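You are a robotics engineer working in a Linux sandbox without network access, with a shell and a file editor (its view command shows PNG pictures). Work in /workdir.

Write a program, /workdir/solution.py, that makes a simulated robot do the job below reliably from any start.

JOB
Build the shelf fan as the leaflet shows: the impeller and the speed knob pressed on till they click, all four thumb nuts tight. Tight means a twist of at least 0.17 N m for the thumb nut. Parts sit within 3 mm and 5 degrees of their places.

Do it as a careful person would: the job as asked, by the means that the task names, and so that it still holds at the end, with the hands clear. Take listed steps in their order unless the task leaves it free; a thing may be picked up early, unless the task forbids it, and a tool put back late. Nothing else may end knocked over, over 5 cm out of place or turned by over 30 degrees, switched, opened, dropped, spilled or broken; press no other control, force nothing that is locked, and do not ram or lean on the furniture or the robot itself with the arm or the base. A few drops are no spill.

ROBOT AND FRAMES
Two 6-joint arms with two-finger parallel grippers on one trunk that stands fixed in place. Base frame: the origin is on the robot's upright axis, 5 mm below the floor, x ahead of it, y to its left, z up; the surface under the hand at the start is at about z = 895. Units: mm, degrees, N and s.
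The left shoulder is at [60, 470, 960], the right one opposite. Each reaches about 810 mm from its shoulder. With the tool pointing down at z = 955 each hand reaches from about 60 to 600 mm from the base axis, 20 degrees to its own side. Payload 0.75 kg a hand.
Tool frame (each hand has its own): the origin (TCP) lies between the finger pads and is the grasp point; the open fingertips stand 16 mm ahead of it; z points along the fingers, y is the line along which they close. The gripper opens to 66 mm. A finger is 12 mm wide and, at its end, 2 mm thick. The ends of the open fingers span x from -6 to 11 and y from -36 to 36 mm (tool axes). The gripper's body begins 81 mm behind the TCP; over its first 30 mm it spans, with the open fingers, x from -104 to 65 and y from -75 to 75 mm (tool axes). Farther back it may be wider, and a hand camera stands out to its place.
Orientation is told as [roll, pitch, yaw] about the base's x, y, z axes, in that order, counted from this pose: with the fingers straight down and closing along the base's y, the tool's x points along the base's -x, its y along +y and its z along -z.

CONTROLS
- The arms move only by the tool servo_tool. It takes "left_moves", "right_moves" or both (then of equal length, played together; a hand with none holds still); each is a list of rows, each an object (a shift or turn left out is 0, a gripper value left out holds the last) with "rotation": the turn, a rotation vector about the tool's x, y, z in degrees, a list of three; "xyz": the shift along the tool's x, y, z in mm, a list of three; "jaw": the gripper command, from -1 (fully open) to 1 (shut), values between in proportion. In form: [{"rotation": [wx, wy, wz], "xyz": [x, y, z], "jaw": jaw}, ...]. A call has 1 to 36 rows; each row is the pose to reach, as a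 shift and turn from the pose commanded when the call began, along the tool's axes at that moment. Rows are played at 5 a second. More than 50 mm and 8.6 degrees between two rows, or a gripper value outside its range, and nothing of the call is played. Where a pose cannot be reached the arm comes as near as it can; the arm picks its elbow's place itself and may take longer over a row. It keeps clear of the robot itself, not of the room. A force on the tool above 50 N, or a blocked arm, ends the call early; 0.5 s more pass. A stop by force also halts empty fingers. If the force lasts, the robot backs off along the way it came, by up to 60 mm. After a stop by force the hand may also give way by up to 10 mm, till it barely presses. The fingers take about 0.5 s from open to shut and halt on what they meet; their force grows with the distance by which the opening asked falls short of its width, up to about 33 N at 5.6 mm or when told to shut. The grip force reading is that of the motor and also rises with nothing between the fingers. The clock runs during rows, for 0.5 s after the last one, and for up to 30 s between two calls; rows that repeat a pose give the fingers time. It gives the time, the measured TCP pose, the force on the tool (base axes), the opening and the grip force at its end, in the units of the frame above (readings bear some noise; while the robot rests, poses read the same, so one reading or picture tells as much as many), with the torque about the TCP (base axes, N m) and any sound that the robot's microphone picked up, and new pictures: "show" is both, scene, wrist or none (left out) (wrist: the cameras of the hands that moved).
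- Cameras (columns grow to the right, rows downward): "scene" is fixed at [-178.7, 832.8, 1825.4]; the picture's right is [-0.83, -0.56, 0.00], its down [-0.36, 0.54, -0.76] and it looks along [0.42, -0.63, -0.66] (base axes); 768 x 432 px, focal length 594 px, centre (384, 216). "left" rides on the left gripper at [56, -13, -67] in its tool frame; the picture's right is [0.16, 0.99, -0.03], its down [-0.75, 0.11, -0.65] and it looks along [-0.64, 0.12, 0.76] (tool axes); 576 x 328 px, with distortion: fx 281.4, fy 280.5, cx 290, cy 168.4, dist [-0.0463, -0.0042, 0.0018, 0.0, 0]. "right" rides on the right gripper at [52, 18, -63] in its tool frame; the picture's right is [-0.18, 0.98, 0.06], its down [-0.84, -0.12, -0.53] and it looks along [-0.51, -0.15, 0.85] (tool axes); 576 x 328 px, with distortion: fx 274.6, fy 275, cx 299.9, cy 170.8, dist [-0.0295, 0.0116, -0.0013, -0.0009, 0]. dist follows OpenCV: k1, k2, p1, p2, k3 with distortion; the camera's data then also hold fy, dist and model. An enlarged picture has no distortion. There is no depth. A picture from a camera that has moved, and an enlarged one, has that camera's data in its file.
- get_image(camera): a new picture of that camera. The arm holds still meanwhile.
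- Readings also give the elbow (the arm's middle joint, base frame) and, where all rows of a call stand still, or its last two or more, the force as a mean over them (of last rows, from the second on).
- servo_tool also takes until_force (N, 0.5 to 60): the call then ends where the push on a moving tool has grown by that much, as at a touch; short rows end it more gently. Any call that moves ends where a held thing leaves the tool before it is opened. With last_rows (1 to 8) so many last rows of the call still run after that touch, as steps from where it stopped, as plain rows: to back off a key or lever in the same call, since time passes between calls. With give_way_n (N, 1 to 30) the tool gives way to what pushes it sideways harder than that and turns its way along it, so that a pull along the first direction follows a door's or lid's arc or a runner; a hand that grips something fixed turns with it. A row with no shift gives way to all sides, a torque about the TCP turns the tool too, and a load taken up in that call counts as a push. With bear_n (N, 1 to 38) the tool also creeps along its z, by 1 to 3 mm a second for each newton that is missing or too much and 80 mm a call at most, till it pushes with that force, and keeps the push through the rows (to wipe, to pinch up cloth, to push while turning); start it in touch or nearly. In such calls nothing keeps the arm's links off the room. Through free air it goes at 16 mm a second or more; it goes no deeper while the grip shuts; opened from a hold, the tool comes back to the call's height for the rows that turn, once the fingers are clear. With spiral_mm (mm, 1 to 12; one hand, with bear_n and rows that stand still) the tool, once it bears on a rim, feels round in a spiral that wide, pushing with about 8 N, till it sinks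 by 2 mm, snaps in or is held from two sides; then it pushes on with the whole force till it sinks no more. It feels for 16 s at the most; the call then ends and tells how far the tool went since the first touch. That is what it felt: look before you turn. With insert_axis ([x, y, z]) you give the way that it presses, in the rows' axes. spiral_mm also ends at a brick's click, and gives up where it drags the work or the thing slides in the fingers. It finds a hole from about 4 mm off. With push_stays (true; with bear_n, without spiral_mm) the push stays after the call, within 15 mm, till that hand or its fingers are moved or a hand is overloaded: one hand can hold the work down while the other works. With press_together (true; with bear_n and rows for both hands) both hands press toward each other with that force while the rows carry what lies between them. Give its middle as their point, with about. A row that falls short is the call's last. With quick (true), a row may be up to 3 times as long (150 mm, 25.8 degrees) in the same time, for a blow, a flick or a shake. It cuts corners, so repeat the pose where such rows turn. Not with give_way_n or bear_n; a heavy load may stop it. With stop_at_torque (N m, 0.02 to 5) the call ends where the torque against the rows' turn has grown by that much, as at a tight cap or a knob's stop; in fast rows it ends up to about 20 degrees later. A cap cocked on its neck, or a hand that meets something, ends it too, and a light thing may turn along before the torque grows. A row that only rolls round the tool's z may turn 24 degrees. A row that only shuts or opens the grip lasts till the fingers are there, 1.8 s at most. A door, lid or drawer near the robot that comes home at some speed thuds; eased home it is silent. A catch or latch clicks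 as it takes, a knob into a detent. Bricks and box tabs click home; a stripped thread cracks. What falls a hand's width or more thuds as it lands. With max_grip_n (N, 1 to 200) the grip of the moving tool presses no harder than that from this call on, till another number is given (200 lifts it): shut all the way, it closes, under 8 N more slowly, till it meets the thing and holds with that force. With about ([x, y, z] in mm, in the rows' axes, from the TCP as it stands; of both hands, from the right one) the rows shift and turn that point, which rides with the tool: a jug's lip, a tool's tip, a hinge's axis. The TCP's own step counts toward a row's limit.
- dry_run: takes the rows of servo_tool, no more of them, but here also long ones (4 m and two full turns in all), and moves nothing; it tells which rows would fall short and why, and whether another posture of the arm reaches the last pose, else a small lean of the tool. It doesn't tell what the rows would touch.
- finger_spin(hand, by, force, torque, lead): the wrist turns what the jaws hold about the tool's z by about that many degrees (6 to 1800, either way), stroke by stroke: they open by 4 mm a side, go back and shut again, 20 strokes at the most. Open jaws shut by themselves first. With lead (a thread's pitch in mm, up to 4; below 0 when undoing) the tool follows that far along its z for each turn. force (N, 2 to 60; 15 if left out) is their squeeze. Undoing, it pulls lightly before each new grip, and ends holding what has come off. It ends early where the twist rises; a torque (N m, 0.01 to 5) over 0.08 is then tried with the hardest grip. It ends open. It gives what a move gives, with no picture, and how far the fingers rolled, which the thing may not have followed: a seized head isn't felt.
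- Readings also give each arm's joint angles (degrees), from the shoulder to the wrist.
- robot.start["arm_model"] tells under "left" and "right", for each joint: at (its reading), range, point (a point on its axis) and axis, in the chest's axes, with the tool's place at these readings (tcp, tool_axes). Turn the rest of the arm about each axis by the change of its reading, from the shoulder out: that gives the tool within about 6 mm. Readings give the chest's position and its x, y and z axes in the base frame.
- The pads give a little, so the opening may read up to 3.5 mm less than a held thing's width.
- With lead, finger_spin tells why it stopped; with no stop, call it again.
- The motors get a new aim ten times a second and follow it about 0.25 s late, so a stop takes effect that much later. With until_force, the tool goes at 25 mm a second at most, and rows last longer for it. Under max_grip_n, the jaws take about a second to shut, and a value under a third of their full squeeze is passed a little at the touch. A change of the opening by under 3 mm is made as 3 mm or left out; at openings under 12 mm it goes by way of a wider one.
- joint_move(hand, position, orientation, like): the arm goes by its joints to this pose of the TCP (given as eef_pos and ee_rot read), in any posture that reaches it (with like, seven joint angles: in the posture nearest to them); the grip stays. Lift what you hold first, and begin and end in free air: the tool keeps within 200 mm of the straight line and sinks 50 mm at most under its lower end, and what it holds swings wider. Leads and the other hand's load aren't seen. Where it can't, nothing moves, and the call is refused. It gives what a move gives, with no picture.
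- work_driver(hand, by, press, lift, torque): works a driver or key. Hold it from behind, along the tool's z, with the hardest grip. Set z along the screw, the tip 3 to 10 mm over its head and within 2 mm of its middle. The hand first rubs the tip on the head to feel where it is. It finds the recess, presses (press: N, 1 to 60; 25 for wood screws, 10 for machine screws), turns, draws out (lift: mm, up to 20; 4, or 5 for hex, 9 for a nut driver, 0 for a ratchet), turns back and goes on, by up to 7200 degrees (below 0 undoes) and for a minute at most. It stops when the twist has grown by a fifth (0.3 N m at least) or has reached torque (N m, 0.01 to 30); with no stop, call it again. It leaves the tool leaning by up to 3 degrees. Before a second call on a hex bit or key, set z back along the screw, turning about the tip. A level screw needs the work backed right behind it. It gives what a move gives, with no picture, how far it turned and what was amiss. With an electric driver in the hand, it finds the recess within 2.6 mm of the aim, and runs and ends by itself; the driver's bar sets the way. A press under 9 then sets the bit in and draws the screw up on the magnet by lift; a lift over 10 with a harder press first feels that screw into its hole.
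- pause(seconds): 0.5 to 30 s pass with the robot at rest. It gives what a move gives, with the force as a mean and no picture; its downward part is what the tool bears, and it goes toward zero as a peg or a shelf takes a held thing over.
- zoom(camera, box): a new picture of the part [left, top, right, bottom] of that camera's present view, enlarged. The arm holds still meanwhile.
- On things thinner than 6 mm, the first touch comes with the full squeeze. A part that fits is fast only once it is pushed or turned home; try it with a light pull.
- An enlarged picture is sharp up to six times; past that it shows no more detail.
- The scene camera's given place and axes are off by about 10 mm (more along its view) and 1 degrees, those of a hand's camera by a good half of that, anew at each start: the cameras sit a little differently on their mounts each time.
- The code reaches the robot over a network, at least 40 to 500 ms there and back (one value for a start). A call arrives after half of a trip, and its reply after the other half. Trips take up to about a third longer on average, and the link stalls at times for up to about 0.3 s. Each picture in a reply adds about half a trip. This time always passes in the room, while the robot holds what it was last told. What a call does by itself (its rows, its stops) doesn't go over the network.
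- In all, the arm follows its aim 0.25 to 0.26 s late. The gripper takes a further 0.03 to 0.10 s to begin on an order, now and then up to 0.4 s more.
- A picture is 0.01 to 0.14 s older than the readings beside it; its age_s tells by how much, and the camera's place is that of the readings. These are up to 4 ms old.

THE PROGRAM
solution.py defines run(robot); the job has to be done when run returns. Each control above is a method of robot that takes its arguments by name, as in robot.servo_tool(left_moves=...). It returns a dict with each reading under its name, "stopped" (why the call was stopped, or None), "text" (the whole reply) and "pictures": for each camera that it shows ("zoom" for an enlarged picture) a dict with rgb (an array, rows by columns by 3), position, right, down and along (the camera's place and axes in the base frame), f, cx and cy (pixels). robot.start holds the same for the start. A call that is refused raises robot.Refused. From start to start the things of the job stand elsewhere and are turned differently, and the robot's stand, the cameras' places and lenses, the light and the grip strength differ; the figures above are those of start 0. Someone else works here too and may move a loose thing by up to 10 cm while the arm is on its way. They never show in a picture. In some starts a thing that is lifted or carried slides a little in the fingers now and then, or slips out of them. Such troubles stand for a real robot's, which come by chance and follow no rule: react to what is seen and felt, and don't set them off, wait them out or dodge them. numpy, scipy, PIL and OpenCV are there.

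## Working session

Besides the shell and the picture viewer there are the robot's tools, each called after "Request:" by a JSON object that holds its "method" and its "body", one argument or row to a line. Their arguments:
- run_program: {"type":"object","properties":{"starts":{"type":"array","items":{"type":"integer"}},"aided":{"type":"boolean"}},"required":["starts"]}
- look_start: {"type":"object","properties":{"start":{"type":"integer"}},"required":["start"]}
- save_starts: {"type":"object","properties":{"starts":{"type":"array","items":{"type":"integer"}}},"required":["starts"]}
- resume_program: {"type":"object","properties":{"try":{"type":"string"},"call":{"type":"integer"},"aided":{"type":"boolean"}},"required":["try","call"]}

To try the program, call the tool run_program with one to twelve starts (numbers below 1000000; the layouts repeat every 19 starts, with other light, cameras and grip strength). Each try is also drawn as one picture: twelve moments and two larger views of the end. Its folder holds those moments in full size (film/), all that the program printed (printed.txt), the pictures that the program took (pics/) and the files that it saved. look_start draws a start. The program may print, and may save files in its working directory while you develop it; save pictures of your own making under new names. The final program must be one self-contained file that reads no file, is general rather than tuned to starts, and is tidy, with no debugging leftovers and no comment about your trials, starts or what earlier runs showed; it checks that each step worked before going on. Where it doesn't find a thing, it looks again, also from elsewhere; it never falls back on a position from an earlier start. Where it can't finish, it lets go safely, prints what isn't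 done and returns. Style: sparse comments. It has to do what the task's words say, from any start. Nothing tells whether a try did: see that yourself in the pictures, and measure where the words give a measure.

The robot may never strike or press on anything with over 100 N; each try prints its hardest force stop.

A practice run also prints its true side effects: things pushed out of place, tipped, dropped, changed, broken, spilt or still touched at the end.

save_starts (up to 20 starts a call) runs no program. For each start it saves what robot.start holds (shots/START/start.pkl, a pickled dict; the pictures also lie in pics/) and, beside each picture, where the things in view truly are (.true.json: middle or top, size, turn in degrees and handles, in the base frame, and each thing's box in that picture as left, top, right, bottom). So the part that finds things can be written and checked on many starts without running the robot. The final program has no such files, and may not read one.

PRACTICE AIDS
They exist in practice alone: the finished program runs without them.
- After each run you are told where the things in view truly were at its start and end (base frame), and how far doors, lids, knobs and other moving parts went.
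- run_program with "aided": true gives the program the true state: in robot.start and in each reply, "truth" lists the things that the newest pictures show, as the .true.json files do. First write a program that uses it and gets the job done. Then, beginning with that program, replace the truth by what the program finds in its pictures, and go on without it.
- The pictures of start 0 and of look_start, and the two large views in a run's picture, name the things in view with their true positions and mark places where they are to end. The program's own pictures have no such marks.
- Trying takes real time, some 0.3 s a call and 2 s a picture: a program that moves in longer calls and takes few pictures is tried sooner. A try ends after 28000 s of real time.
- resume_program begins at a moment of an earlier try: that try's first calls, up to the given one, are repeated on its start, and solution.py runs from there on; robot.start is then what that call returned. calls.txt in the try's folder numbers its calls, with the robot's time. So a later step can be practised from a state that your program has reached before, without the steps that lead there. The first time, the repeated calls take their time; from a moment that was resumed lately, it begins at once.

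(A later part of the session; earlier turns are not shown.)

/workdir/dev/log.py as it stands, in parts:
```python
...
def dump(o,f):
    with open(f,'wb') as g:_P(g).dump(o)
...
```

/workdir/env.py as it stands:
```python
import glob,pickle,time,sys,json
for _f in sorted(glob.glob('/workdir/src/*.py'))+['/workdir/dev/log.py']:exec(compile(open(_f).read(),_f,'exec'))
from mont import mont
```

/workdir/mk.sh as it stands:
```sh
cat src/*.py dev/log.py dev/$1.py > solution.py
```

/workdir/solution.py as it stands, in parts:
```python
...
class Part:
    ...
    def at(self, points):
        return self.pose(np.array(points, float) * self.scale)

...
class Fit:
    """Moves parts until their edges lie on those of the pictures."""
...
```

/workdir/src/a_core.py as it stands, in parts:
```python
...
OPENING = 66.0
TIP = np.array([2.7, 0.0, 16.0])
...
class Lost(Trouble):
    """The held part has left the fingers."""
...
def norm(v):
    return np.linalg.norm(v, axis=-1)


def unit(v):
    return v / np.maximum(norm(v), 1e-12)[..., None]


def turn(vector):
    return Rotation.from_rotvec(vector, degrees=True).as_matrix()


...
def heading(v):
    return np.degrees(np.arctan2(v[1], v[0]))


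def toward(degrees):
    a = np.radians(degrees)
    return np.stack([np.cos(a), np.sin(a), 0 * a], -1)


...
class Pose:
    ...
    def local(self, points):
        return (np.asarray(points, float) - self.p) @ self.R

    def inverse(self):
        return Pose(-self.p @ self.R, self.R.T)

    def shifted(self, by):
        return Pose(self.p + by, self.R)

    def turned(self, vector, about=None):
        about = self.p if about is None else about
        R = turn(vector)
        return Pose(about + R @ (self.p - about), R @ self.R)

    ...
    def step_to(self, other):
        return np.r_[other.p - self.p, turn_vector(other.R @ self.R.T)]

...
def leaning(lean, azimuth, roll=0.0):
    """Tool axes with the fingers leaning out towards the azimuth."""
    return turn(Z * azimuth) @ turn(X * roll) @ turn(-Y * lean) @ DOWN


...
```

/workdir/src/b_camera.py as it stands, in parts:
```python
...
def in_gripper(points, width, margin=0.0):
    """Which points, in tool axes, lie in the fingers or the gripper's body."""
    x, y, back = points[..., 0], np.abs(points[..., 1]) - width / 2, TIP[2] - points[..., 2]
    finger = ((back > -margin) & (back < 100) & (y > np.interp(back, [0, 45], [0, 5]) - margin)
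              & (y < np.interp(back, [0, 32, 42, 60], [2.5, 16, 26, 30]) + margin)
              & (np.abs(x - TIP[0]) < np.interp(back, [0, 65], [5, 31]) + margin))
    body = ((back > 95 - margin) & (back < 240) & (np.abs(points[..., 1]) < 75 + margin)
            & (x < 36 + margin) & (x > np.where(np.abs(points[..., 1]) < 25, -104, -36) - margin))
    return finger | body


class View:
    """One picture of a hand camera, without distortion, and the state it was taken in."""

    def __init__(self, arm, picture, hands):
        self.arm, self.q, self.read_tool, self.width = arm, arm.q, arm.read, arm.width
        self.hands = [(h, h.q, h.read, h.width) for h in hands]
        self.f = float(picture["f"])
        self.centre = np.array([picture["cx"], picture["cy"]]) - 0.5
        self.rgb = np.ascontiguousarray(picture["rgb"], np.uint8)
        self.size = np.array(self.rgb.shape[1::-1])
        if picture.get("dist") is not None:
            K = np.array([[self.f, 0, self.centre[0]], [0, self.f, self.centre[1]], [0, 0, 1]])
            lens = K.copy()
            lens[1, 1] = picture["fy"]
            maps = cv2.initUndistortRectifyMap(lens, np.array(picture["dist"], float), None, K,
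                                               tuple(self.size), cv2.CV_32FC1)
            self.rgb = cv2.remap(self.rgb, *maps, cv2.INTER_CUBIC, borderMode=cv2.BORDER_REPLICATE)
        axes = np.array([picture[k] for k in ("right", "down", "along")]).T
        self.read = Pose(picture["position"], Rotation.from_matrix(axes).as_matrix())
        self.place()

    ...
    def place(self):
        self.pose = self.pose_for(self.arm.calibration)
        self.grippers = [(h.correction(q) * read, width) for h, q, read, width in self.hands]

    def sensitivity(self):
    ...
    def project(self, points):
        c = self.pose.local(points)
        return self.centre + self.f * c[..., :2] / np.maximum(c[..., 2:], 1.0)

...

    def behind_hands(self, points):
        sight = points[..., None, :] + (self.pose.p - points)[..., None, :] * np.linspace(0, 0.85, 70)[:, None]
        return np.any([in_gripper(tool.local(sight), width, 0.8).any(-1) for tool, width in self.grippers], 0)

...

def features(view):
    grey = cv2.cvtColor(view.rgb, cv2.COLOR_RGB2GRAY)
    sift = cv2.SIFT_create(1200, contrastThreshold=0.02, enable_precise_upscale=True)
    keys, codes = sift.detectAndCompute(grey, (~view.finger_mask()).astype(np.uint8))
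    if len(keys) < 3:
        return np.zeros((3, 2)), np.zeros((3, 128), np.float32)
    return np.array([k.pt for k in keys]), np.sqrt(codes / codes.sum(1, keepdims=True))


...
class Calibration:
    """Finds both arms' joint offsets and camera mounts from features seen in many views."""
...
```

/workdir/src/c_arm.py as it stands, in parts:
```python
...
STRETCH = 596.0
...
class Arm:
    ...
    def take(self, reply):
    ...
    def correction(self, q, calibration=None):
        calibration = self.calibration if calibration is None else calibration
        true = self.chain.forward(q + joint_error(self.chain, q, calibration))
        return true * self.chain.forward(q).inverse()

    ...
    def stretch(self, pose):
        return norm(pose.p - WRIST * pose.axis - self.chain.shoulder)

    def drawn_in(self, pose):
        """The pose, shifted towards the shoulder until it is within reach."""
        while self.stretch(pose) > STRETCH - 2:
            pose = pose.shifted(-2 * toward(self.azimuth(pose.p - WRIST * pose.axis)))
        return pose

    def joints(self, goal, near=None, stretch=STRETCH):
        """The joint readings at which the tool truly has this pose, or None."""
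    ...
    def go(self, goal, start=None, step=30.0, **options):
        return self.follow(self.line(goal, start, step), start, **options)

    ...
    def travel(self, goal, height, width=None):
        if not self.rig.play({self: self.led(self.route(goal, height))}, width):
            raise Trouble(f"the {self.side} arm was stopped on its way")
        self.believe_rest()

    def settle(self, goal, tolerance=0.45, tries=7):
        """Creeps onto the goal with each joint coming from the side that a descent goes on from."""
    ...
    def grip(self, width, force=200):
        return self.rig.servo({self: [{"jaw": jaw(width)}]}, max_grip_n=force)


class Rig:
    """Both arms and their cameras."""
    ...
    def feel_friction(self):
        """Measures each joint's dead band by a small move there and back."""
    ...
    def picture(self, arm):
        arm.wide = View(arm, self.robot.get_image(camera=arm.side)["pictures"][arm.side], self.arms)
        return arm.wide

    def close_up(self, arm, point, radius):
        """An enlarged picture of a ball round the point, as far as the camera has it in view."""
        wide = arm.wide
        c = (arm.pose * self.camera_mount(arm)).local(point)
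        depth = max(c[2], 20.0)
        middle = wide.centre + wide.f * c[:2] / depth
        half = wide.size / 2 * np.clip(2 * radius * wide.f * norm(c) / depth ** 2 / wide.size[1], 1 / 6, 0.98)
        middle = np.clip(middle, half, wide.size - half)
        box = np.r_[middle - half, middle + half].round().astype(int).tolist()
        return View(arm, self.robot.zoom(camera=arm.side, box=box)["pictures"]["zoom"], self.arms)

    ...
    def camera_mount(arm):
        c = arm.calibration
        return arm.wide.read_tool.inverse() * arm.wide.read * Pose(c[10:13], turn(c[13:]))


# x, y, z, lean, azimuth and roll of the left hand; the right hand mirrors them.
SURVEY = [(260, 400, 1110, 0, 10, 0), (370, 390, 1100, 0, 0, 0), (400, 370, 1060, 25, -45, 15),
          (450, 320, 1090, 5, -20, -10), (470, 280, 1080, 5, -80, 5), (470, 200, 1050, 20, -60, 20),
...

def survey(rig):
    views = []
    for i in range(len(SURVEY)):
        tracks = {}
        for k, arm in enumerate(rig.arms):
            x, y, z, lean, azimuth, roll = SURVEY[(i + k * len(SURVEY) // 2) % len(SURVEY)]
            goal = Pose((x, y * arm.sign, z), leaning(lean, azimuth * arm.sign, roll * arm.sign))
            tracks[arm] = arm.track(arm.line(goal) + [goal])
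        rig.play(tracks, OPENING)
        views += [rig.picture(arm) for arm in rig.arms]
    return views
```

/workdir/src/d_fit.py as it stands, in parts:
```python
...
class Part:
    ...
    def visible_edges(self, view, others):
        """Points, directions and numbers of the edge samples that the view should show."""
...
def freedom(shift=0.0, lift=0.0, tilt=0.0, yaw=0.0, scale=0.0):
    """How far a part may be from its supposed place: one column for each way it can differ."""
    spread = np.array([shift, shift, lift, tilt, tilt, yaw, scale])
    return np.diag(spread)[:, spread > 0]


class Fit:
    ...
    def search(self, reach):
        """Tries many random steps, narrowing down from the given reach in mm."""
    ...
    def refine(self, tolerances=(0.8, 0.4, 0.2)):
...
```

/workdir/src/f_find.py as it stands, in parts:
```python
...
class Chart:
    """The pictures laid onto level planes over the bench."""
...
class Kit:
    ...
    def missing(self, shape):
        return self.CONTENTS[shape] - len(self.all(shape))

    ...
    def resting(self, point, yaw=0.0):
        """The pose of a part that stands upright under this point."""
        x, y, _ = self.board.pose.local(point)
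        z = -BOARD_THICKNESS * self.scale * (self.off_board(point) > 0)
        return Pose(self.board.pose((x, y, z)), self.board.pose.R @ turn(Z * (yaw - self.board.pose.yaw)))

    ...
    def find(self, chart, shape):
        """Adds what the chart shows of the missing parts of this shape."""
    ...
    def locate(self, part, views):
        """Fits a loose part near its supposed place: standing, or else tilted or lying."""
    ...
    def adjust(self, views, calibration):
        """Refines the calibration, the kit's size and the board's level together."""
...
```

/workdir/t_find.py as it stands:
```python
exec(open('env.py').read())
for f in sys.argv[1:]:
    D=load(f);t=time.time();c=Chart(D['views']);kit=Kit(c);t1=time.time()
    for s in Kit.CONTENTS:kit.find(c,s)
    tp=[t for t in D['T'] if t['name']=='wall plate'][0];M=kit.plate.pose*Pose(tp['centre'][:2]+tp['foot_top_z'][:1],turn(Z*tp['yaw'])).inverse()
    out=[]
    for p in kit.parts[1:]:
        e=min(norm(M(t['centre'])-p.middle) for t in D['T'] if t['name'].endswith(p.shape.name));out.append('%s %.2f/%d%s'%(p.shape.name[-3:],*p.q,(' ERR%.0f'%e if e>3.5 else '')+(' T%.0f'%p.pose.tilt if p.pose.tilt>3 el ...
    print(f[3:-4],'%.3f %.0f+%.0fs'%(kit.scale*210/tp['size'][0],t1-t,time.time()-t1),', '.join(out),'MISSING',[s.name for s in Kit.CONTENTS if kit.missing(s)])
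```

View /workdir/pics/m.png

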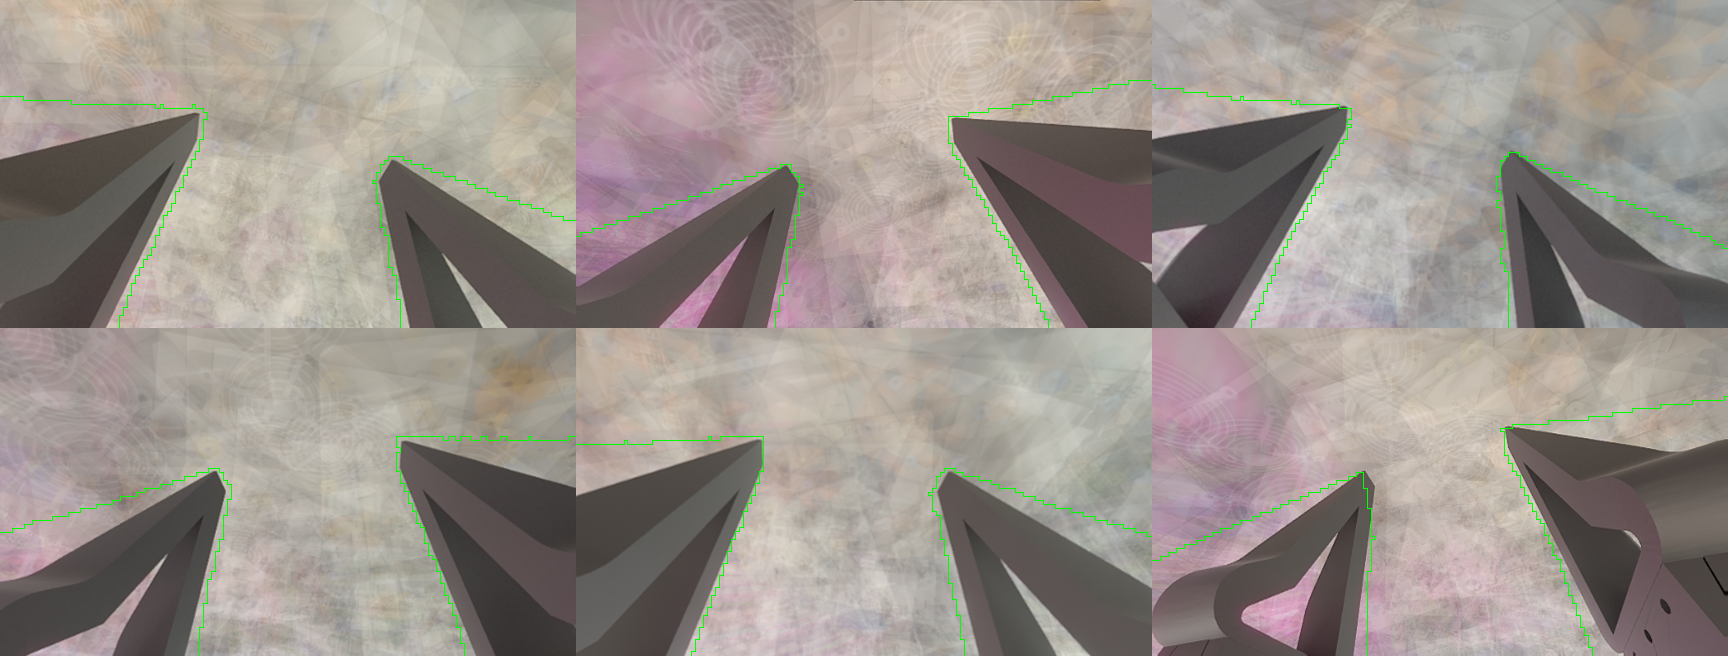

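```bash
cd /workdir && python3 - <<'E'
p='src/b_camera.py';s=open(p).read()
s=s.replace("np.interp(back, [0, 65], [5, 31])","np.interp(back, [0, 60], [4.7, 28]) - 0.25 * np.maximum(y - 0.11 * back, 0)")
i=s.index("    def behind_hands");j=s.index("def features")
s=s[:i]+'''    def behind_fingers(self, rays, reach=140.0):
        tool = self.arm.correction(self.q) * self.read_tool
        depths = np.minimum(np.arange(24, 140, 2.5), np.asarray(reach)[..., None])
        sight = tool.local(self.pose.p) + (rays @ tool.R)[..., None, :] * depths[..., None]
        return in_gripper(sight, self.width, 1.0).any(-1)

    def behind_hands(self, points):
        rays = points - self.pose.p
        sight = self.other_tool.local(self.pose.p + rays[..., None, :] * np.linspace(0.2, 1, 25)[:, None])
        return self.behind_fingers(unit(rays), norm(rays)) | in_gripper(sight, OPENING, 3.0).any(-1)

    def finger_mask(self):
        """The pixels that the camera's own fingers cover."""
        hit = self.behind_fingers(self.rays(np.stack(np.meshgrid(*[np.arange(1.5, n, 4) for n in self.size]), -1)))
        return cv2.resize(np.uint8(255) * hit, tuple(self.size)) > 0


'''+s[j:]
s=s.replace("def __init__(self, arm, picture, hands):","def __init__(self, arm, picture):")
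s=s.replace("        self.hands = [(h, h.q, h.read, h.width) for h in hands]\n","        self.other_tool = arm.rig.other(arm).pose\n")
s=s.replace("        self.grippers = [(h.correction(q) * read, width) for h, q, read, width in self.hands]\n","")
open(p,'w').write(s)
p='src/c_arm.py';s=open(p).read()
s=s.replace("[arm.side], self.arms)","[arm.side])").replace('["zoom"], self.arms)','["zoom"])')
i=s.index("SURVEY = ");j=s.index("def survey")
s=s[:i]+'''SURVEY = [(215, 410, 1110, 0, 10, 0), (300, 410, 1080, 10, -15, 10), (370, 390, 1100, 0, 0, 0),
          (400, 370, 1060, 25, -45, 15), (450, 320, 1090, 5, -20, -10), (470, 280, 1080, 5, -80, 5),
          (470, 200, 1050, 20, -60, 20), (440, 130, 1060, 15, -20, -20), (400, 100, 1050, 38, -25, -5),
          (370, 90, 1060, 15, -60, 0), (320, 80, 1060, 10, -5, -18), (240, 170, 1100, 0, -15, -5),
          (300, 290, 1060, 30, -35, 10), (230, 290, 1090, 5, -40, 0)]


'''+s[j:]
open(p,'w').write(s)
E
cat >> env.py <<'E'
View.other_tool=Pose()
E
cat >> dev/log.py <<'E'
def note(*a):print('%4d %5.0f'%(len(LOG.log),LOG.t) if 'LOG' in globals() else '',*[round(float(x),2) if isinstance(x,(float,np.floating)) else x for x in a],flush=True)
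def draw(view,parts,k=1,others=None):
    im=cv2.resize(view.rgb,None,fx=k,fy=k,interpolation=cv2.INTER_CUBIC)
    for p in parts:
        P=p.visible_edges(view,parts if others is None else others)[0]
        for u in ((view.project(P)+.5)*k-.5):cv2.circle(im,tuple((u*8).round().astype(int)),5,(0,255,0),-1,cv2.LINE_AA,3)
    return np.ascontiguousarray(im[::-1,::-1])
def show(tag,fit):
    note(tag,fit.parts[0].shape.name,'q',fit.quality,'ev',fit.evidence,fit.parts[0].pose.p,'tilt',fit.parts[0].pose.tilt,'wob',np.abs(fit.wobble).max())
    for i,v in enumerate(fit.views[:2]):cv2.imwrite('d%04d_%s%d.jpg'%(len(LOG.log),tag,i),draw(v,fit.parts,1,fit.others)[...,::-1])
E
cat > src/g_plan.py <<'E'


# ---------------------------------------------------------------- planning grasps

LEANS = (0, 6, 12, 17, 22, 26, 30, 34, 37, 40)
HOVER = 5.0


def hand_points(arm, width):
    """Points on the hand's outside, in tool axes."""
    points = []
    for back in np.r_[0:40:3, 40:98:7]:
        inner, half = width / 2 + 0.11 * min(back, 45), np.interp(back, [0, 60], [5.5, 28])
        thickness = np.interp(back, [0, 32, 42, 60], [2.5, 12.5, 21, 25])
        for y, spread in ((inner, half), (inner + thickness / 2, 0.9 * half), (inner + thickness, 0.8 * half)):
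            points += [(TIP[0] + x, side * y, TIP[2] - back) for x in np.linspace(-spread, spread, 5) for side in (1, -1)]
    points += [(x, y, z) for x in (-36, 36) for y in range(-75, 76, 10) for z in (-81, -105, -130)]
    points += [(x, y, -81) for x in (-104, -85, -60, 50, 65) for y in range(-25, 26, 10)]
    camera = arm.rig.camera_mount(arm)
    return np.vstack([points, camera([(x, y, -2) for x in (-12, -4, 4, 12) for y in (-12, 0, 12)])])


def grasp(part, lean, azimuth):
    """The tool's pose in the part's axes."""
    sine, R = np.sin(np.radians(lean)), leaning(lean, azimuth)
    tip = Z * (part.shape.grip_above * part.scale + 1.5 + 5.5 * abs(sine)) + sine * toward(azimuth)
    return Pose(tip - R @ TIP, R)


class Seat:
    """Where a part belongs: its foot's place on the plate, and the height at which it first touches."""

    def __init__(self, plate, shape, at, height, entry):
        self.plate, self.shape, self.place, self.depth = plate, shape, np.r_[at, height], (entry - height) * plate.scale
        self.part = None

    @property
    def pose(self):
        return Pose(self.plate.at(self.place), self.plate.pose.R)


class Spot:
    """A free place on the board."""

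    def __init__(self, pose):
        self.pose, self.depth = pose, 0.0


class Plan:
    def __init__(self, arm, cost, pick, opening, target, yaw):
        self.arm, self.cost, self.pick, self.opening, self.target, self.yaw = arm, cost, pick, opening, target, yaw


class Planner:
    def __init__(self, rig, kit):
        self.rig, self.kit, self.hands = rig, kit, {}

    def clearance(self, arm, pose, width, part):
        if (arm, width) not in self.hands:
            self.hands[arm, width] = hand_points(arm, width)
        points = pose(self.hands[arm, width])
        low = points[self.kit.board.pose.local(points)[:, 2] < 95]
        table = self.kit.board.pose.local(points)[:, 2].min() + BOARD_THICKNESS * self.kit.scale
        gaps = [table + 6, self.kit.board.distance(points).min() + 3] if table > 0 else [table]
        gaps += [other.distance(low).min() for other in self.kit.parts
                 if other is not part and len(low) and norm(other.pose.p - pose.p) < other.shape.radius + 190]
        return min(gaps)

    def effort(self, arm, pose, rise, width, part):
        """What it costs to come down on this pose from a height; infinite if it can't be done."""
        top = pose.shifted(Z * rise)
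        if arm.stretch(top) > STRETCH or arm.stretch(pose) > STRETCH:
            return np.inf
        gap = min(self.clearance(arm, pose.shifted(Z * z), width, part) for z in (0, 12))
        q = arm.joints(pose) if gap > 0.5 else None
        if q is None or arm.joints(top, q) is None:
            return np.inf
        return (0.6 * max(0, arm.stretch(top) - 565) + 5 * max(0, 3.5 - gap)
                + 0.05 * abs(q[3]) + 0.04 * abs(q[5]) + 0.5 * max(0, 30 - q[4]))

    def picks(self, arm, part, lean, azimuths):
        """The cheapest way to take the part: cost, tool pose and opening."""
        best = np.inf, None, None
        for azimuth in azimuths:
            pose = part.pose * grasp(part, lean, azimuth)
            for spare, extra in ((12, 0), (6, 5)):
                opening = round(part.shape.grip_width * part.scale + spare)
                cost = self.effort(arm, pose, 25, opening, part) + extra
                best = min(best, (cost, pose, opening), key=lambda pick: pick[0])
                if cost < 5:
                    break
        return best

    def places(self, arm, part, target, lean):
        """Cost and azimuth of the ways to hold the part at the target, cheapest first."""
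        opening = round(part.shape.grip_width * part.scale + 8)
        straight = arm.azimuth(target.pose.p) - target.pose.yaw
        short = max(0, target.depth - 25) if part.shape is SPACER else 0
        swings = np.arange(-60, 61, 10)
        costs = np.array([self.effort(arm, target.pose.shifted(Z * short) * grasp(part, lean, straight + swing),
                                      target.depth - short + HOVER + 6, opening, part) for swing in swings])
        if part.shape is NUT and isinstance(target, Seat):
            costs += max(costs[np.abs(swings) <= 20]) + 1.5 * np.isinf(costs).sum()
        return sorted((cost, straight + swing) for cost, swing in zip(costs, swings) if cost < np.inf)

    def direct(self, part, target):
        """The best way to take the part and bring it to the target in one grip, or None."""
        best = Plan(None, np.inf, None, None, target, 0)
        for lean in LEANS:
            for arm in self.rig.arms:
                base = 0.3 * lean + 0.01 * lean ** 2
                places = self.places(arm, part, target, lean) if base < best.cost else []
                for place_cost, azimuth in places[:6 if part.shape.square else 1]:
                    cost, pose, opening = self.picks(arm, part, lean, azimuth + np.arange(0, 360, 90 if part.shape.square else 15))
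                    if base + place_cost + cost < best.cost:
                        best = Plan(arm, base + place_cost + cost, pose, opening, target, azimuth)
                        best.lean = lean
        return best if best.arm else None

    def spots(self, part):
        """Free places on the board for the part."""
        kit, radius = self.kit, part.shape.radius * part.scale
        half = BOARD_HALF * kit.scale - max(25, 0.55 * radius)
        grid = [(u, v, 1) for u in np.linspace(-half[0], half[0], 45) for v in np.linspace(-half[1], half[1], 15)]
        points = kit.board.pose(grid)
        gaps = [kit.plate.distance(points) - 12]
        gaps += [norm((points - other.pose.p)[:, :2]) - other.shape.radius * kit.scale
                 for other in kit.parts if other not in (part, kit.plate)]
        return [Spot(kit.resting(point)) for point in points[np.min(gaps, 0) > max(radius + 4, 32)]]

    def by_way_of_board(self, part, target):
        """A plan that sets the part down where an arm can take it on to the target."""
        def reach(point):
            return [norm(point - arm.chain.shoulder) for arm in self.rig.arms]

        arms = [np.argmin(reach(part.pose.p)), np.argmin(reach(target.pose.p))]
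        spots = sorted(self.spots(part), key=lambda spot: np.abs(np.take(reach(spot.pose.p), arms) - 480).max())
        for spot in spots[:12:2]:
            first = self.direct(part, spot)
            if first:
                now, part.pose = part.pose, spot.pose.turned(Z * (first.yaw - azimuth_of(part.pose.inverse() * first.pick)))
                second, part.pose = self.direct(part, target), now
                if second:
                    first.cost += second.cost
                    return first
        return None


def azimuth_of(tool):
    return heading(tool.R[:, 1]) - 90
E
cat > src/h_job.py <<'E'


# ---------------------------------------------------------------- the job

class Job:
    def __init__(self, robot):
        self.rig = Rig(robot)

    @property
    def height(self):
        """The tool's height for crossing the bench."""
        return self.kit.board.pose.p[2] + 125

    def get_bearings(self):
        rig = self.rig
        views = survey(rig)
        rig.feel_friction()
        self.calibration = Calibration(rig.arms)
        self.calibration.fit(views)
        chart = Chart(views)
        kit = self.kit = Kit(chart)
        for shape in kit.CONTENTS:
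            kit.find(chart, shape)
        self.planner = Planner(rig, kit)
        for arm in rig.arms[::-1]:
            views += [self.look(arm, kit.plate.at((u, 0, 25)), 100, swing) for u, swing in ((0, -25), (-35, 25))]
        fit = kit.adjust(views, self.calibration)
        note('adjust', fit.quality, kit.scale, [a.slack for a in rig.arms], [s.name for s in kit.CONTENTS if kit.missing(s)])
        self.views = views

    def make_way(self, arm):
        """Draws the other arm back to its own side."""
        other = self.rig.other(arm)
        rest = Pose((260, 400 * other.sign, self.height + 60), leaning(0, -20 * other.sign))
        if norm(other.pose.p - rest.p) > 30:
            other.travel(rest, self.height)

    def nearer_arm(self, point):
        return min(self.rig.arms, key=lambda arm: norm(point - arm.chain.shoulder))

    def look(self, arm, point, radius, swing=0, lean=0):
        """Takes the camera to where it sees the point past the fingertips; returns a close-up."""
        camera = self.rig.camera_mount(arm).p
        for slant in range(lean, 46, 5):
            R = leaning(slant, arm.azimuth(point) + swing)
            sight = R @ unit(TIP + X * (10 + radius / 4) - camera)
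            distance = max(110 + radius, (point[2] - (R @ camera)[2] - self.height + 15) / sight[2])
            pose = Pose(point - R @ camera - distance * sight, R)
            if arm.joints(pose) is not None:
                break
        self.make_way(arm)
        arm.travel(arm.drawn_in(pose), self.height, OPENING)
        return self.rig.close_up(arm, point, radius)

    def inspect(self, part):
        """Looks closely at a loose part; says whether it is still there."""
        arm, middle = self.nearer_arm(part.middle), part.middle
        views = [self.look(arm, middle, part.shape.radius + 14, swing, lean) for swing, lean in ((35, 20), (-15, 0))]
        fit = self.kit.locate(part, views)
        show('inspect', fit)
        return fit.quality > 0.35

    def pick(self, part, plan):
        arm, pose = plan.arm, plan.pick
        self.make_way(arm)
        above = pose.shifted(Z * (part.shape.height - part.shape.grip_above + 5))
        arm.travel(arm.drawn_in(above), self.height, plan.opening)
        above = pose.shifted(Z * 12)
        arm.settle(above, 1.0, 3)
        arm.go(pose, above, 4)
        note('at pick', pose.step_to(arm.pose), arm.force)
        fit = Fit([part], freedom(1, 0.2, 0.1, 0.5), [self.rig.close_up(arm, part.middle, part.shape.radius + 8)],
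                  self.kit.parts).search(3).refine()
        show('before', fit)
        arm.grip(0)
        self.hold = arm.pose.inverse() * part.pose
        note('width', arm.width, arm.force, pose.step_to(arm.pose))
        arm.go(arm.drawn_in(pose.shifted(25 * Z)), pose, 10)
        self.check_hold(arm, part)

    def check_hold(self, arm, part):
        """Measures how the part sits in the fingers."""
        if arm.width < part.shape.grip_width * part.scale - 7:
            raise Lost(f"the {part.shape.name} slipped out of the fingers")
        part.pose = before = arm.pose * self.hold
        view = self.rig.close_up(arm, part.middle, part.shape.radius + 6)
        fit = Fit([part], freedom(1, 1, 3, 1), [view]).search(4).refine()
        show('hold', fit)
        note('   moved in hand', before.step_to(part.pose), arm.width)
        self.hold = arm.pose.inverse() * part.pose

    def tool_at(self, part, plan, rise=0.0, swing=0.0):
        """The tool's pose that brings the held part to the target."""
        yaw = plan.yaw - azimuth_of(self.hold.inverse()) + swing
        if part.shape.square and isinstance(plan.target, Seat):
            yaw = 90 * round(yaw / 90)
        return plan.target.pose * Pose(Z * rise, turn(Z * yaw)) * self.hold.inverse()

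    def line_up(self, part, plan):
        arm, rise = plan.arm, plan.target.depth + HOVER
        arm.travel(arm.drawn_in(self.tool_at(part, plan, rise + 12)), self.height)
        self.check_hold(arm, part)
        arm.settle(self.tool_at(part, plan, rise))
E
cat > dev/m_a.py <<'E'
def seats(kit):
    P=kit.plate
    return ([Seat(P,SPACER,FAN+c,PLATE_TOP,STUD_TOP) for c in CORNERS]+[Seat(P,FRAME,FAN,14.4,STUD_TOP),Seat(P,IMPELLER,FAN,21,38.9),Seat(P,GUARD,FAN,52.4,STUD_TOP)]
      +[Seat(P,NUT,FAN+c,55.9,STUD_TOP) for c in CORNERS]+[Seat(P,KNOB,SHAFT,27,SHAFT_TOP)])
def lower(job,part,plan,rises):
    arm=plan.arm
    for a,b in zip(rises,rises[1:]):
        arm.go(job.tool_at(part,plan,b),job.tool_at(part,plan,a),3 if a-b<16 else 6)
        note('  lower',b,plan.target.pose.local((arm.pose*job.hold).p),arm.force)
def fetch(job,seat,used):
    kit=job.kit
    part=min([p for p in kit.all(seat.shape) if p not in used],key=lambda p:p.pose.tilt);used.append(part)
    for k in range(3):
        job.inspect(part);t=_time.time()
        plan=job.planner.direct(part,seat) or job.planner.by_way_of_board(part,seat)
        note('plan',plan.arm.side,plan.lean,plan.cost,type(plan.target).__name__,plan.target.pose.p,_time.time()-t)
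        job.pick(part,plan);job.line_up(part,plan)
        if plan.target is seat:return part,plan
        lower(job,part,plan,[HOVER,-1]);plan.arm.grip(plan.arm.width+12);part.pose=plan.arm.pose*job.hold
        plan.arm.go(plan.arm.drawn_in(plan.arm.pose.shifted(Z*45)))
def main(robot):
    job=Job(robot);job.get_bearings();kit=job.kit;used=[]
    dump(job,'job0.pkl');note('dump0');job.views=None
    for seat in seats(kit)[:5]:
        part,plan=fetch(job,seat,used);arm=plan.arm;d=seat.depth
        low=0
        if seat.shape is SPACER:
            low=[z for z in range(0,45,4) if all(job.planner.clearance(arm,job.tool_at(part,plan,y),26,part)>2 for y in range(z,45,4))][0]
        lower(job,part,plan,[d+HOVER,d+.5,d-8,d-16,low])
        job.check_hold(arm,part)
        arm.grip(arm.width+10);arm.go(job.tool_at(part,plan,d+HOVER),job.tool_at(part,plan,low),20);part.pose=seat.pose
        v=job.look(arm,kit.plate.at((-35,0,25)),90);p0=kit.plate.pose
        show('plate',Fit([kit.plate],freedom(1,.2,.1,.5),[v],kit.parts).search(3).refine());note('plate moved',p0.step_to(kit.plate.pose))
        part.pose=seat.pose;show('placed',Fit([part],freedom(.5,2,.5,.5),[job.rig.close_up(arm,part.middle,part.shape.radius+12)],kit.parts).search(4).refine());note('at',seat.pose.local(part.pose.p))
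    dump(job,'job1.pkl');note('dump1')
E
bash mk.sh m_a; python3 t_find.py sv/{20,23,24}.pkl
```

```text
20 0.996 9+9s ler 0.53/25, ame 0.60/332, ard 0.69/491, cer 0.62/88, cer 0.63/71, cer 0.65/34, cer 0.61/23 ERR4, nut 0.69/82, nut 0.69/72, nut 0.67/26, nut 0.70/68, nob 0.71/91 MISSING []
23 1.004 8+8s ler 0.59/52, ame 0.62/330, ard 0.63/393, cer 0.64/89, cer 0.60/56, cer 0.67/34 ERR5, cer 0.56/14 ERR4, nut 0.70/81, nut 0.69/14 T4, nut 0.66/13, nut 0.72/10, nob 0.70/62 MISSING []
24 0.995 9+12s ler 0.53/72, ame 0.57/293, ard 0.65/511, cer 0.60/85, cer 0.56/82, cer 0.51/72, cer 0.44/46 T89, nut 0.70/83, nut 0.71/82, nut 0.59/62, nut 0.52/59, nob 0.70/93 MISSING []
```

Request:
{"method": "run_program", "body": {
  "starts": [4,3,7]
}}

```text
start 4: the program ran to its end; ended at 382 s after 199 calls; force stops 0; side effects: none; picture: runs/012_start4/film.png
truly, at the start (base frame, mm): fan frame middle [470.0, 205.0, 908.0], turned 90.0 degrees; finger guard middle [425.0, -203.0, 898.0], turned 162.0 degrees; spacer middle [433.0, 330.0, 895.0], turned -135.0 degrees; spacer middle [299.0, 410.0, 888.0], turned -89.0 degrees; spacer middle [259.0, 320.0, 888.0], turned 173.0 degrees; spacer middle [456.0, 364.0, 895.0], turned 144.0 degrees; fan impeller middle [339.0, 190.0, 904.0], turned 92.0 degrees; thumb nut middle [257.0, -350.0, 889.0], turned -30.0 degrees; thumb nut middle [516.0, -148.0, 897.0], turned -72.0 degrees; thumb nut middle [303.0, -219.0, 897.0], turned 48.0 degrees; thumb nut middle [295.0, -256.0, 897.0], turned -98.0 degrees; speed knob middle [485.0, -309.0, 898.0], turned 14.0 degrees; shelf fan kit board middle [399.0, 24.0, 888.0], turned -91.0 degrees; wall plate middle [432.0, 24.0, 921.0], turned -91.0 degrees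; misting bottle trigger middle [585.0, 580.0, 1067.0], turned to -0.0 degrees (shut 0.0, open 20.0); misting bottle middle [555.0, 586.0, 997.0], turned 169.0 degrees
truly, at the end (base frame, mm): fan frame middle [434.0, 55.0, 922.0], turned 89.0 degrees; finger guard middle [425.0, -203.0, 898.0], turned 162.0 degrees; spacer middle [385.0, 106.0, 898.0], turned -165.0 degrees; spacer middle [384.0, 7.0, 898.0], turned -134.0 degrees; spacer middle [481.0, 6.0, 898.0], turned 146.0 degrees; spacer middle [483.0, 104.0, 898.0], turned 115.0 degrees; fan impeller middle [339.0, 190.0, 904.0], turned 92.0 degrees; thumb nut middle [257.0, -350.0, 889.0], turned -30.0 degrees; thumb nut middle [516.0, -148.0, 897.0], turned -72.0 degrees; thumb nut middle [303.0, -219.0, 897.0], turned 48.0 degrees; thumb nut middle [295.0, -256.0, 897.0], turned -98.0 degrees; speed knob middle [485.0, -309.0, 898.0], turned 14.0 degrees; wall plate middle [433.0, 23.0, 921.0], turned -91.0 degrees; shelf fan kit board middle [399.0, 24.0, 888.0], turned -91.0 degrees; fan leaflet middle [708.0, 34.0, 1015.0], turned -75.0 degrees
truly, parts that move: misting bottle trigger turns from 0 (shut) to 20 (open) degrees: -0 at the start, -0 to -0 on the way, -0 at the end
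9] [-0.02 -0.15 -0.06]
 160   312   lower 60.39 [-0.89 -0.11 61.58] [ 0.7 -0.6  2.3]
 161   314   lower 51.89 [-0.03  0.33 53.57] [-0.5 -0.5  1.3]
 162   316   lower 43.89 [-0.53  0.25 45.88] [ 0.5 -0.2  2.9]
 163   318   lower 0 [-0.72 -0.41  0.9 ] [ 0.4 -0.4  2.2]
 164   318 hold spacer q 0.41 ev 7.99 [388.2  104.35 889.43] tilt 0.96 wob 0.04
 164   318    moved in hand [-0.29  0.19 -0.04  0.59  0.27 -0.  ] 14.8
 168   325 plate wall plate q 0.56 ev 45.1 [436.68  20.72 886.3 ] tilt 0.48 wob 0.11
 168   325 plate moved [ 0.14 -0.11  0.03  0.01 -0.01  0.03]
 169   325 placed spacer q 0.0 ev 0.0 [388.98 103.3  888.61] tilt 0.48 wob 0.0
 169   325 at [0. 0. 0.]
 173   333 inspect frame q 0.63 ev 98.12 [475.3  202.55 885.23] tilt 0.54 wob 0.98
 173   333 plan left 12 6.61 Seat [437.34  53.37 899.65] 0.25
 175   340    settle [-0.26  0.8  -1.46] [ 0.18 -0.17 -0.2 ]
 176   342    settle [ 1.34 -0.42  0.58] [0.05 0.26 0.03]
 177   345    settle [ 0.39  0.12 -0.03] [-0.03  0.05  0.04]
 178   347 at pick [-0.23 -0.49  0.72  0.03  0.1  -0.3 ] [-0.1 -1.1  2.2]
 179   347 before frame q 0.64 ev 43.23 [474.3  202.52 885.34] tilt 0.47 wob 0.39
 180   349 width 28.1 [ 0.1 -1.4  1.7] [-0.02 -0.08  0.62  0.03  0.1  -0.2 ]
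 182   350 hold frame q 0.66 ev 41.77 [473.9  204.1  900.81] tilt 1.4 wob 0.06
 182   350    moved in hand [-0.05 -0.28  0.43 -0.19 -0.15  0.07] 28.1
 184   354 hold frame q 0.58 ev 36.56 [436.13  52.27 963.74] tilt 0.45 wob 0.05
 184   354    moved in hand [-0.07  0.08 -0.31 -0.06 -0.08  0.07] 28.1
 185   357    settle [ 1.46  1.71 -4.44] [-0.28 -0.58 -0.42]
 186   360    settle [-0.01  0.62 -5.72] [-0.35 -0.37 -0.05]
 187   363    settle [-0.8  -0.6  -5.41] [-0.34 -0.23  0.23]
 188   366    settle [ 1.1   0.6  -1.68] [-0.39 -0.02 -0.31]
 189   369    settle [-0.19  0.03 -0.56] [-0.18  0.05 -0.19]
 190   370   lower 49.16 [ 0.88 -0.83 50.48] [ 4.4 -5.5 -0.2]
 191   372   lower 40.66 [ 0.86 -0.68 41.28] [ 3.4 -3.9  0.7]
 192   373   lower 32.66 [ 0.61 -0.37 33.49] [ 2.7 -2.3 -1. ]
 193   376   lower 0 [ 0.5  -0.12  9.95] [0.1 0.3 0. ]
 194   376 hold frame q 0.59 ev 37.44 [437.53  52.91 909.24] tilt 0.54 wob 0.05
 194   376    moved in hand [ 0.23 -0.01 -0.36  0.15 -0.02  0.01] 28.1
 198   381 plate wall plate q 0.7 ev 38.04 [436.55  20.31 886.44] tilt 0.47 wob 0.53
 198   381 plate moved [-0.13 -0.4   0.14  0.04  0.    0.  ]
 199   381 placed frame q 0.56 ev 44.71 [437.8   52.58 900.06] tilt 0.33 wob 0.36
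 199   381 at [0.37 0.59 0.25]
 199   381 dump1

start 3: the program crashed; ended at 107 s after 65 calls; force stops 0; side effects: none; picture: runs/012_start3/film.png
truly, at the start (base frame, mm): fan frame middle [517.0, 151.0, 924.0], turned 94.0 degrees; finger guard middle [540.0, -212.0, 914.0], turned -94.0 degrees; spacer middle [570.0, 251.0, 911.0], turned 153.0 degrees; spacer middle [565.0, 304.0, 911.0], turned -82.0 degrees; spacer middle [428.0, 277.0, 911.0], turned 132.0 degrees; spacer middle [473.0, 385.0, 904.0], turned -54.0 degrees; fan impeller middle [396.0, 137.0, 920.0], turned 59.0 degrees; thumb nut middle [393.0, -187.0, 913.0], turned 153.0 degrees; thumb nut middle [418.0, -348.0, 913.0], turned -83.0 degrees; thumb nut middle [399.0, -214.0, 913.0], turned 103.0 degrees; thumb nut middle [474.0, -338.0, 913.0], turned 76.0 degrees; speed knob middle [442.0, -195.0, 914.0], turned 23.0 degrees; shelf fan kit board middle [490.0, -28.0, 904.0], turned -84.0 degrees; wall plate middle [523.0, -25.0, 937.0], turned -84.0 degrees
truly, at the end (base frame, mm): fan frame middle [517.0, 151.0, 924.0], turned 94.0 degrees; finger guard middle [540.0, -212.0, 914.0], turned -94.0 degrees; spacer middle [570.0, 251.0, 911.0], turned 153.0 degrees; spacer middle [565.0, 304.0, 911.0], turned -82.0 degrees; spacer middle [428.0, 277.0, 911.0], turned 132.0 degrees; spacer middle [423.0, 457.0, 904.0], turned -84.0 degrees; fan impeller middle [396.0, 137.0, 920.0], turned 59.0 degrees; thumb nut middle [393.0, -187.0, 913.0], turned 153.0 degrees; thumb nut middle [418.0, -348.0, 913.0], turned -83.0 degrees; thumb nut middle [399.0, -214.0, 913.0], turned 103.0 degrees; thumb nut middle [474.0, -338.0, 913.0], turned 76.0 degrees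; speed knob middle [442.0, -195.0, 914.0], turned 23.0 degrees; misting bottle middle [576.0, 548.0, 1012.0], turned 176.0 degrees; misting bottle trigger middle [606.0, 546.0, 1082.0], turned to -0.0 degrees (shut 0.0, open 20.0); seed cloth middle [392.0, 668.0, 906.0], its own corners [[238.0, 766.0, 895.0], [260.0, 560.0, 900.0], [550.0, 585.0, 899.0], [528.0, 763.0, 902.0]], 59% lying open; shelf fan kit board middle [490.0, -28.0, 904.0], turned -84.0 degrees
truly, parts that move: misting bottle trigger turns from 0 (shut) to 20 (open) degrees: -0 at the start, -0 to -0 on the way, -0 at the end
  54    82 adjust 0.57 0.95 [array([0.1 , 0.34, 0.51, 0.4 , 0.1 , 0.1 ]), array([0.17, 0.71, 0.46, 0.25, 0.13, 0.19])] []
  54    82 dump0
  58    94 inspect spacer q 0.7 ev 36.14 [472.39 383.7  901.89] tilt 0.28 wob 0.51
  58    94 plan left 12 39.45 Spot [377.81   4.39 907.57] 0.68
  60   101    settle [1.   2.39 0.07] [-0.32  0.42  0.04]
  61   103    settle [-0.19  0.6  -0.98] [ 0.18 -0.08 -0.12]
  62   105 at pick [-0.28  0.39  0.19 -0.06  0.06  0.01] [1.2 1.  1. ]
  63   105 before spacer q 0.06 ev 1.57 [471.6  381.95 901.86] tilt 0.29 wob 0.26
  64   106 width 0.0 [-0.8  1.   1.3] [-0.3   0.8  -0.73  0.16  0.12 -0.05]
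Traceback (most recent call last):
  File "solution.py", line 1408, in run
    try: main(LOG)
         ~~~~^^^^^
  File "solution.py", line 1444, in main
    part,plan=fetch(job,seat,used);arm=plan.arm;d=seat.depth
              ~~~~~^^^^^^^^^^^^^^^
  File "solution.py", line 1436, in fetch
    job.pick(part,plan);job.line_up(part,plan)
    ~~~~~~~~^^^^^^^^^^^
  File "solution.py", line 1350, in pick
    self.check_hold(arm, part)
    ~~~~~~~~~~~~~~~^^^^^^^^^^^
  File "solution.py", line 1355, in check_hold
    raise Lost(f"the {part.shape.name} slipped out of the fingers")
<run_path>.Lost: the spacer slipped out of the fingers

start 7: the program ran to its end; ended at 529 s after 285 calls; force stops 0; side effects: none; picture: runs/012_start7/film.png
truly, at the start (base frame, mm): fan frame middle [538.0, 15.0, 916.0], turned 6.0 degrees; finger guard middle [537.0, -383.0, 906.0], turned 8.0 degrees; spacer middle [545.0, 137.0, 903.0], turned 15.0 degrees; spacer middle [467.0, 243.0, 895.0], turned -132.0 degrees; spacer middle [553.0, 108.0, 903.0], turned 179.0 degrees; spacer middle [533.0, 186.0, 903.0], turned -50.0 degrees; fan impeller middle [404.0, 25.0, 912.0], turned -44.0 degrees; thumb nut middle [353.0, -307.0, 905.0], turned 123.0 degrees; thumb nut middle [326.0, -338.0, 905.0], turned -178.0 degrees; thumb nut middle [355.0, -481.0, 905.0], turned -159.0 degrees; thumb nut middle [450.0, -499.0, 905.0], turned 20.0 degrees; speed knob middle [448.0, -383.0, 906.0], turned -53.0 degrees; shelf fan kit board middle [474.0, -169.0, 896.0], turned -96.0 degrees; wall plate middle [509.0, -173.0, 930.0], turned -96.0 degrees
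truly, at the end (base frame, mm): fan frame middle [518.0, -142.0, 931.0], turned -7.0 degrees; finger guard middle [540.0, -387.0, 906.0], turned 7.0 degrees; spacer middle [575.0, -96.0, 906.0], turned -36.0 degrees; spacer middle [564.0, -201.0, 906.0], turned 177.0 degrees; spacer middle [472.0, -85.0, 906.0], turned 125.0 degrees; spacer middle [460.0, -189.0, 906.0], turned -102.0 degrees; fan impeller middle [409.0, 22.0, 912.0], turned -44.0 degrees; thumb nut middle [356.0, -310.0, 905.0], turned 122.0 degrees; thumb nut middle [329.0, -340.0, 905.0], turned -178.0 degrees; thumb nut middle [357.0, -484.0, 905.0], turned -159.0 degrees; thumb nut middle [452.0, -503.0, 905.0], turned 20.0 degrees; speed knob middle [450.0, -387.0, 906.0], turned -53.0 degrees; shelf fan kit board middle [478.0, -173.0, 896.0], turned -96.0 degrees; wall plate middle [514.0, -177.0, 930.0], turned -96.0 degrees; fan leaflet middle [744.0, -301.0, 1022.0], turned -100.0 degrees; seed cloth middle [528.0, 532.0, 897.0], its own corners [[398.0, 661.0, 887.0], [375.0, 454.0, 891.0], [664.0, 417.0, 890.0], [681.0, 595.0, 894.0]], 59% lying open
truly, parts that move: misting bottle trigger turns from 0 (shut) to 20 (open) degrees: -0 at the start, -0 to -0 on the way, -0 at the end
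9 66.89] [ 2.6 -4.5  0.4]
 248   465   lower 55.96 [ 1.12  1.83 63.79] [ 0.9 -1.3  6.3]
 249   466   lower 47.96 [ 1.31  1.95 63.71] [-0.4  2.1  9.6]
 250   469   lower 4 [ 5.17  8.1  62.79] [-9.9 13.7 24.5]
 251   469 hold spacer q 0.7 ev 10.01 [470.72 -80.94 958.95] tilt 2.88 wob 0.08
 251   469    moved in hand [-0.56  0.03  0.25  1.5   1.91 -0.01] 15.8
   >> 252 left hand out of reach, approached as far as the arm can: row 1 (row 1: the arm can't take that pose from this posture; short by 0.0 mm and 5.0 degrees)
 255   475 plate wall plate q 0.58 ev 49.88 [ 510.89 -170.67  893.29] tilt 0.27 wob 0.73
 255   475 plate moved [ 3.89 -3.67  0.08  0.08 -0.04 -0.16]
 256   475 placed spacer q 0.0 ev 0.0 [467.6  -78.49 896.12] tilt 0.27 wob 0.0
 256   475 at [0. 0. 0.]
 260   482 inspect frame q 0.68 ev 144.33 [538.68  17.23 893.64] tilt 0.26 wob 1.29
 260   482 plan right 40 30.99 Seat [ 514.49 -136.06  907.77] 0.4
 263   495    settle [ 0.63 -0.62 -0.61] [ 0.09  0.06 -0.09]
 264   496 at pick [ 0.52 -0.64  1.21  0.11 -0.14 -0.07] [-0.4  1.2  1. ]
 265   496 before frame q 0.57 ev 23.18 [538.51  17.28 893.83] tilt 0.34 wob 0.72
 266   498 width 29.9 [1.3 0.4 5.1] [ 0.72 -0.06  0.72  0.36 -0.16 -0.05]
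 268   499 hold frame q 0.55 ev 19.98 [537.05  14.5  907.24] tilt 1.73 wob 0.07
 268   499    moved in hand [ 0.33  0.46  0.26  0.38  0.39 -0.02] 29.9
 270   503 hold frame q 0.46 ev 16.77 [ 513.26 -140.08  970.52] tilt 0.94 wob 0.04
 270   503    moved in hand [ 0.08  0.29  0.21  0.29 -0.3   0.15] 29.9
 271   506    settle [-1.27  2.58  3.8 ] [-0.21  0.77  0.02]
 272   508    settle [-0.11 -0.02  1.63] [-0.16 -0.05 -0.06]
 273   511    settle [0.8  0.04 0.13] [ 0.02  0.09 -0.17]
 274   514    settle [-0.37 -0.01 -1.12] [ 0.14 -0.2   0.06]
 275   516    settle [-0.02 -0.07  0.41] [ 0.08  0.01 -0.17]
 276   518   lower 52.47 [ 0.37 -0.3  52.67] [ 0.4 -0.3  1.2]
 277   519   lower 43.97 [ 0.01  0.46 44.5 ] [ 0.5 -0.2 -0.3]
 278   520   lower 35.97 [ 0.52  0.78 36.06] [0.4 0.6 1.3]
 279   522   lower 0 [0.27 1.05 1.9 ] [-1.5 -2.7  3. ]
 280   522 hold frame q 0.5 ev 18.32 [ 515.55 -136.97  909.01] tilt 0.65 wob 0.1
 280   522    moved in hand [ 0.03 -0.52 -0.66 -0.7   0.18 -0.17] 29.9
 284   529 plate wall plate q 0.66 ev 17.42 [ 511.47 -171.45  893.31] tilt 0.28 wob 0.12
 284   529 plate moved [ 0.58 -0.78  0.02  0.    0.02 -0.17]
 285   529 placed frame q 0.68 ev 59.07 [ 514.9  -136.7   908.36] tilt 0.14 wob 0.17
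 285   529 at [-0.13 -0.3   0.57]
 285   529 dump1
```

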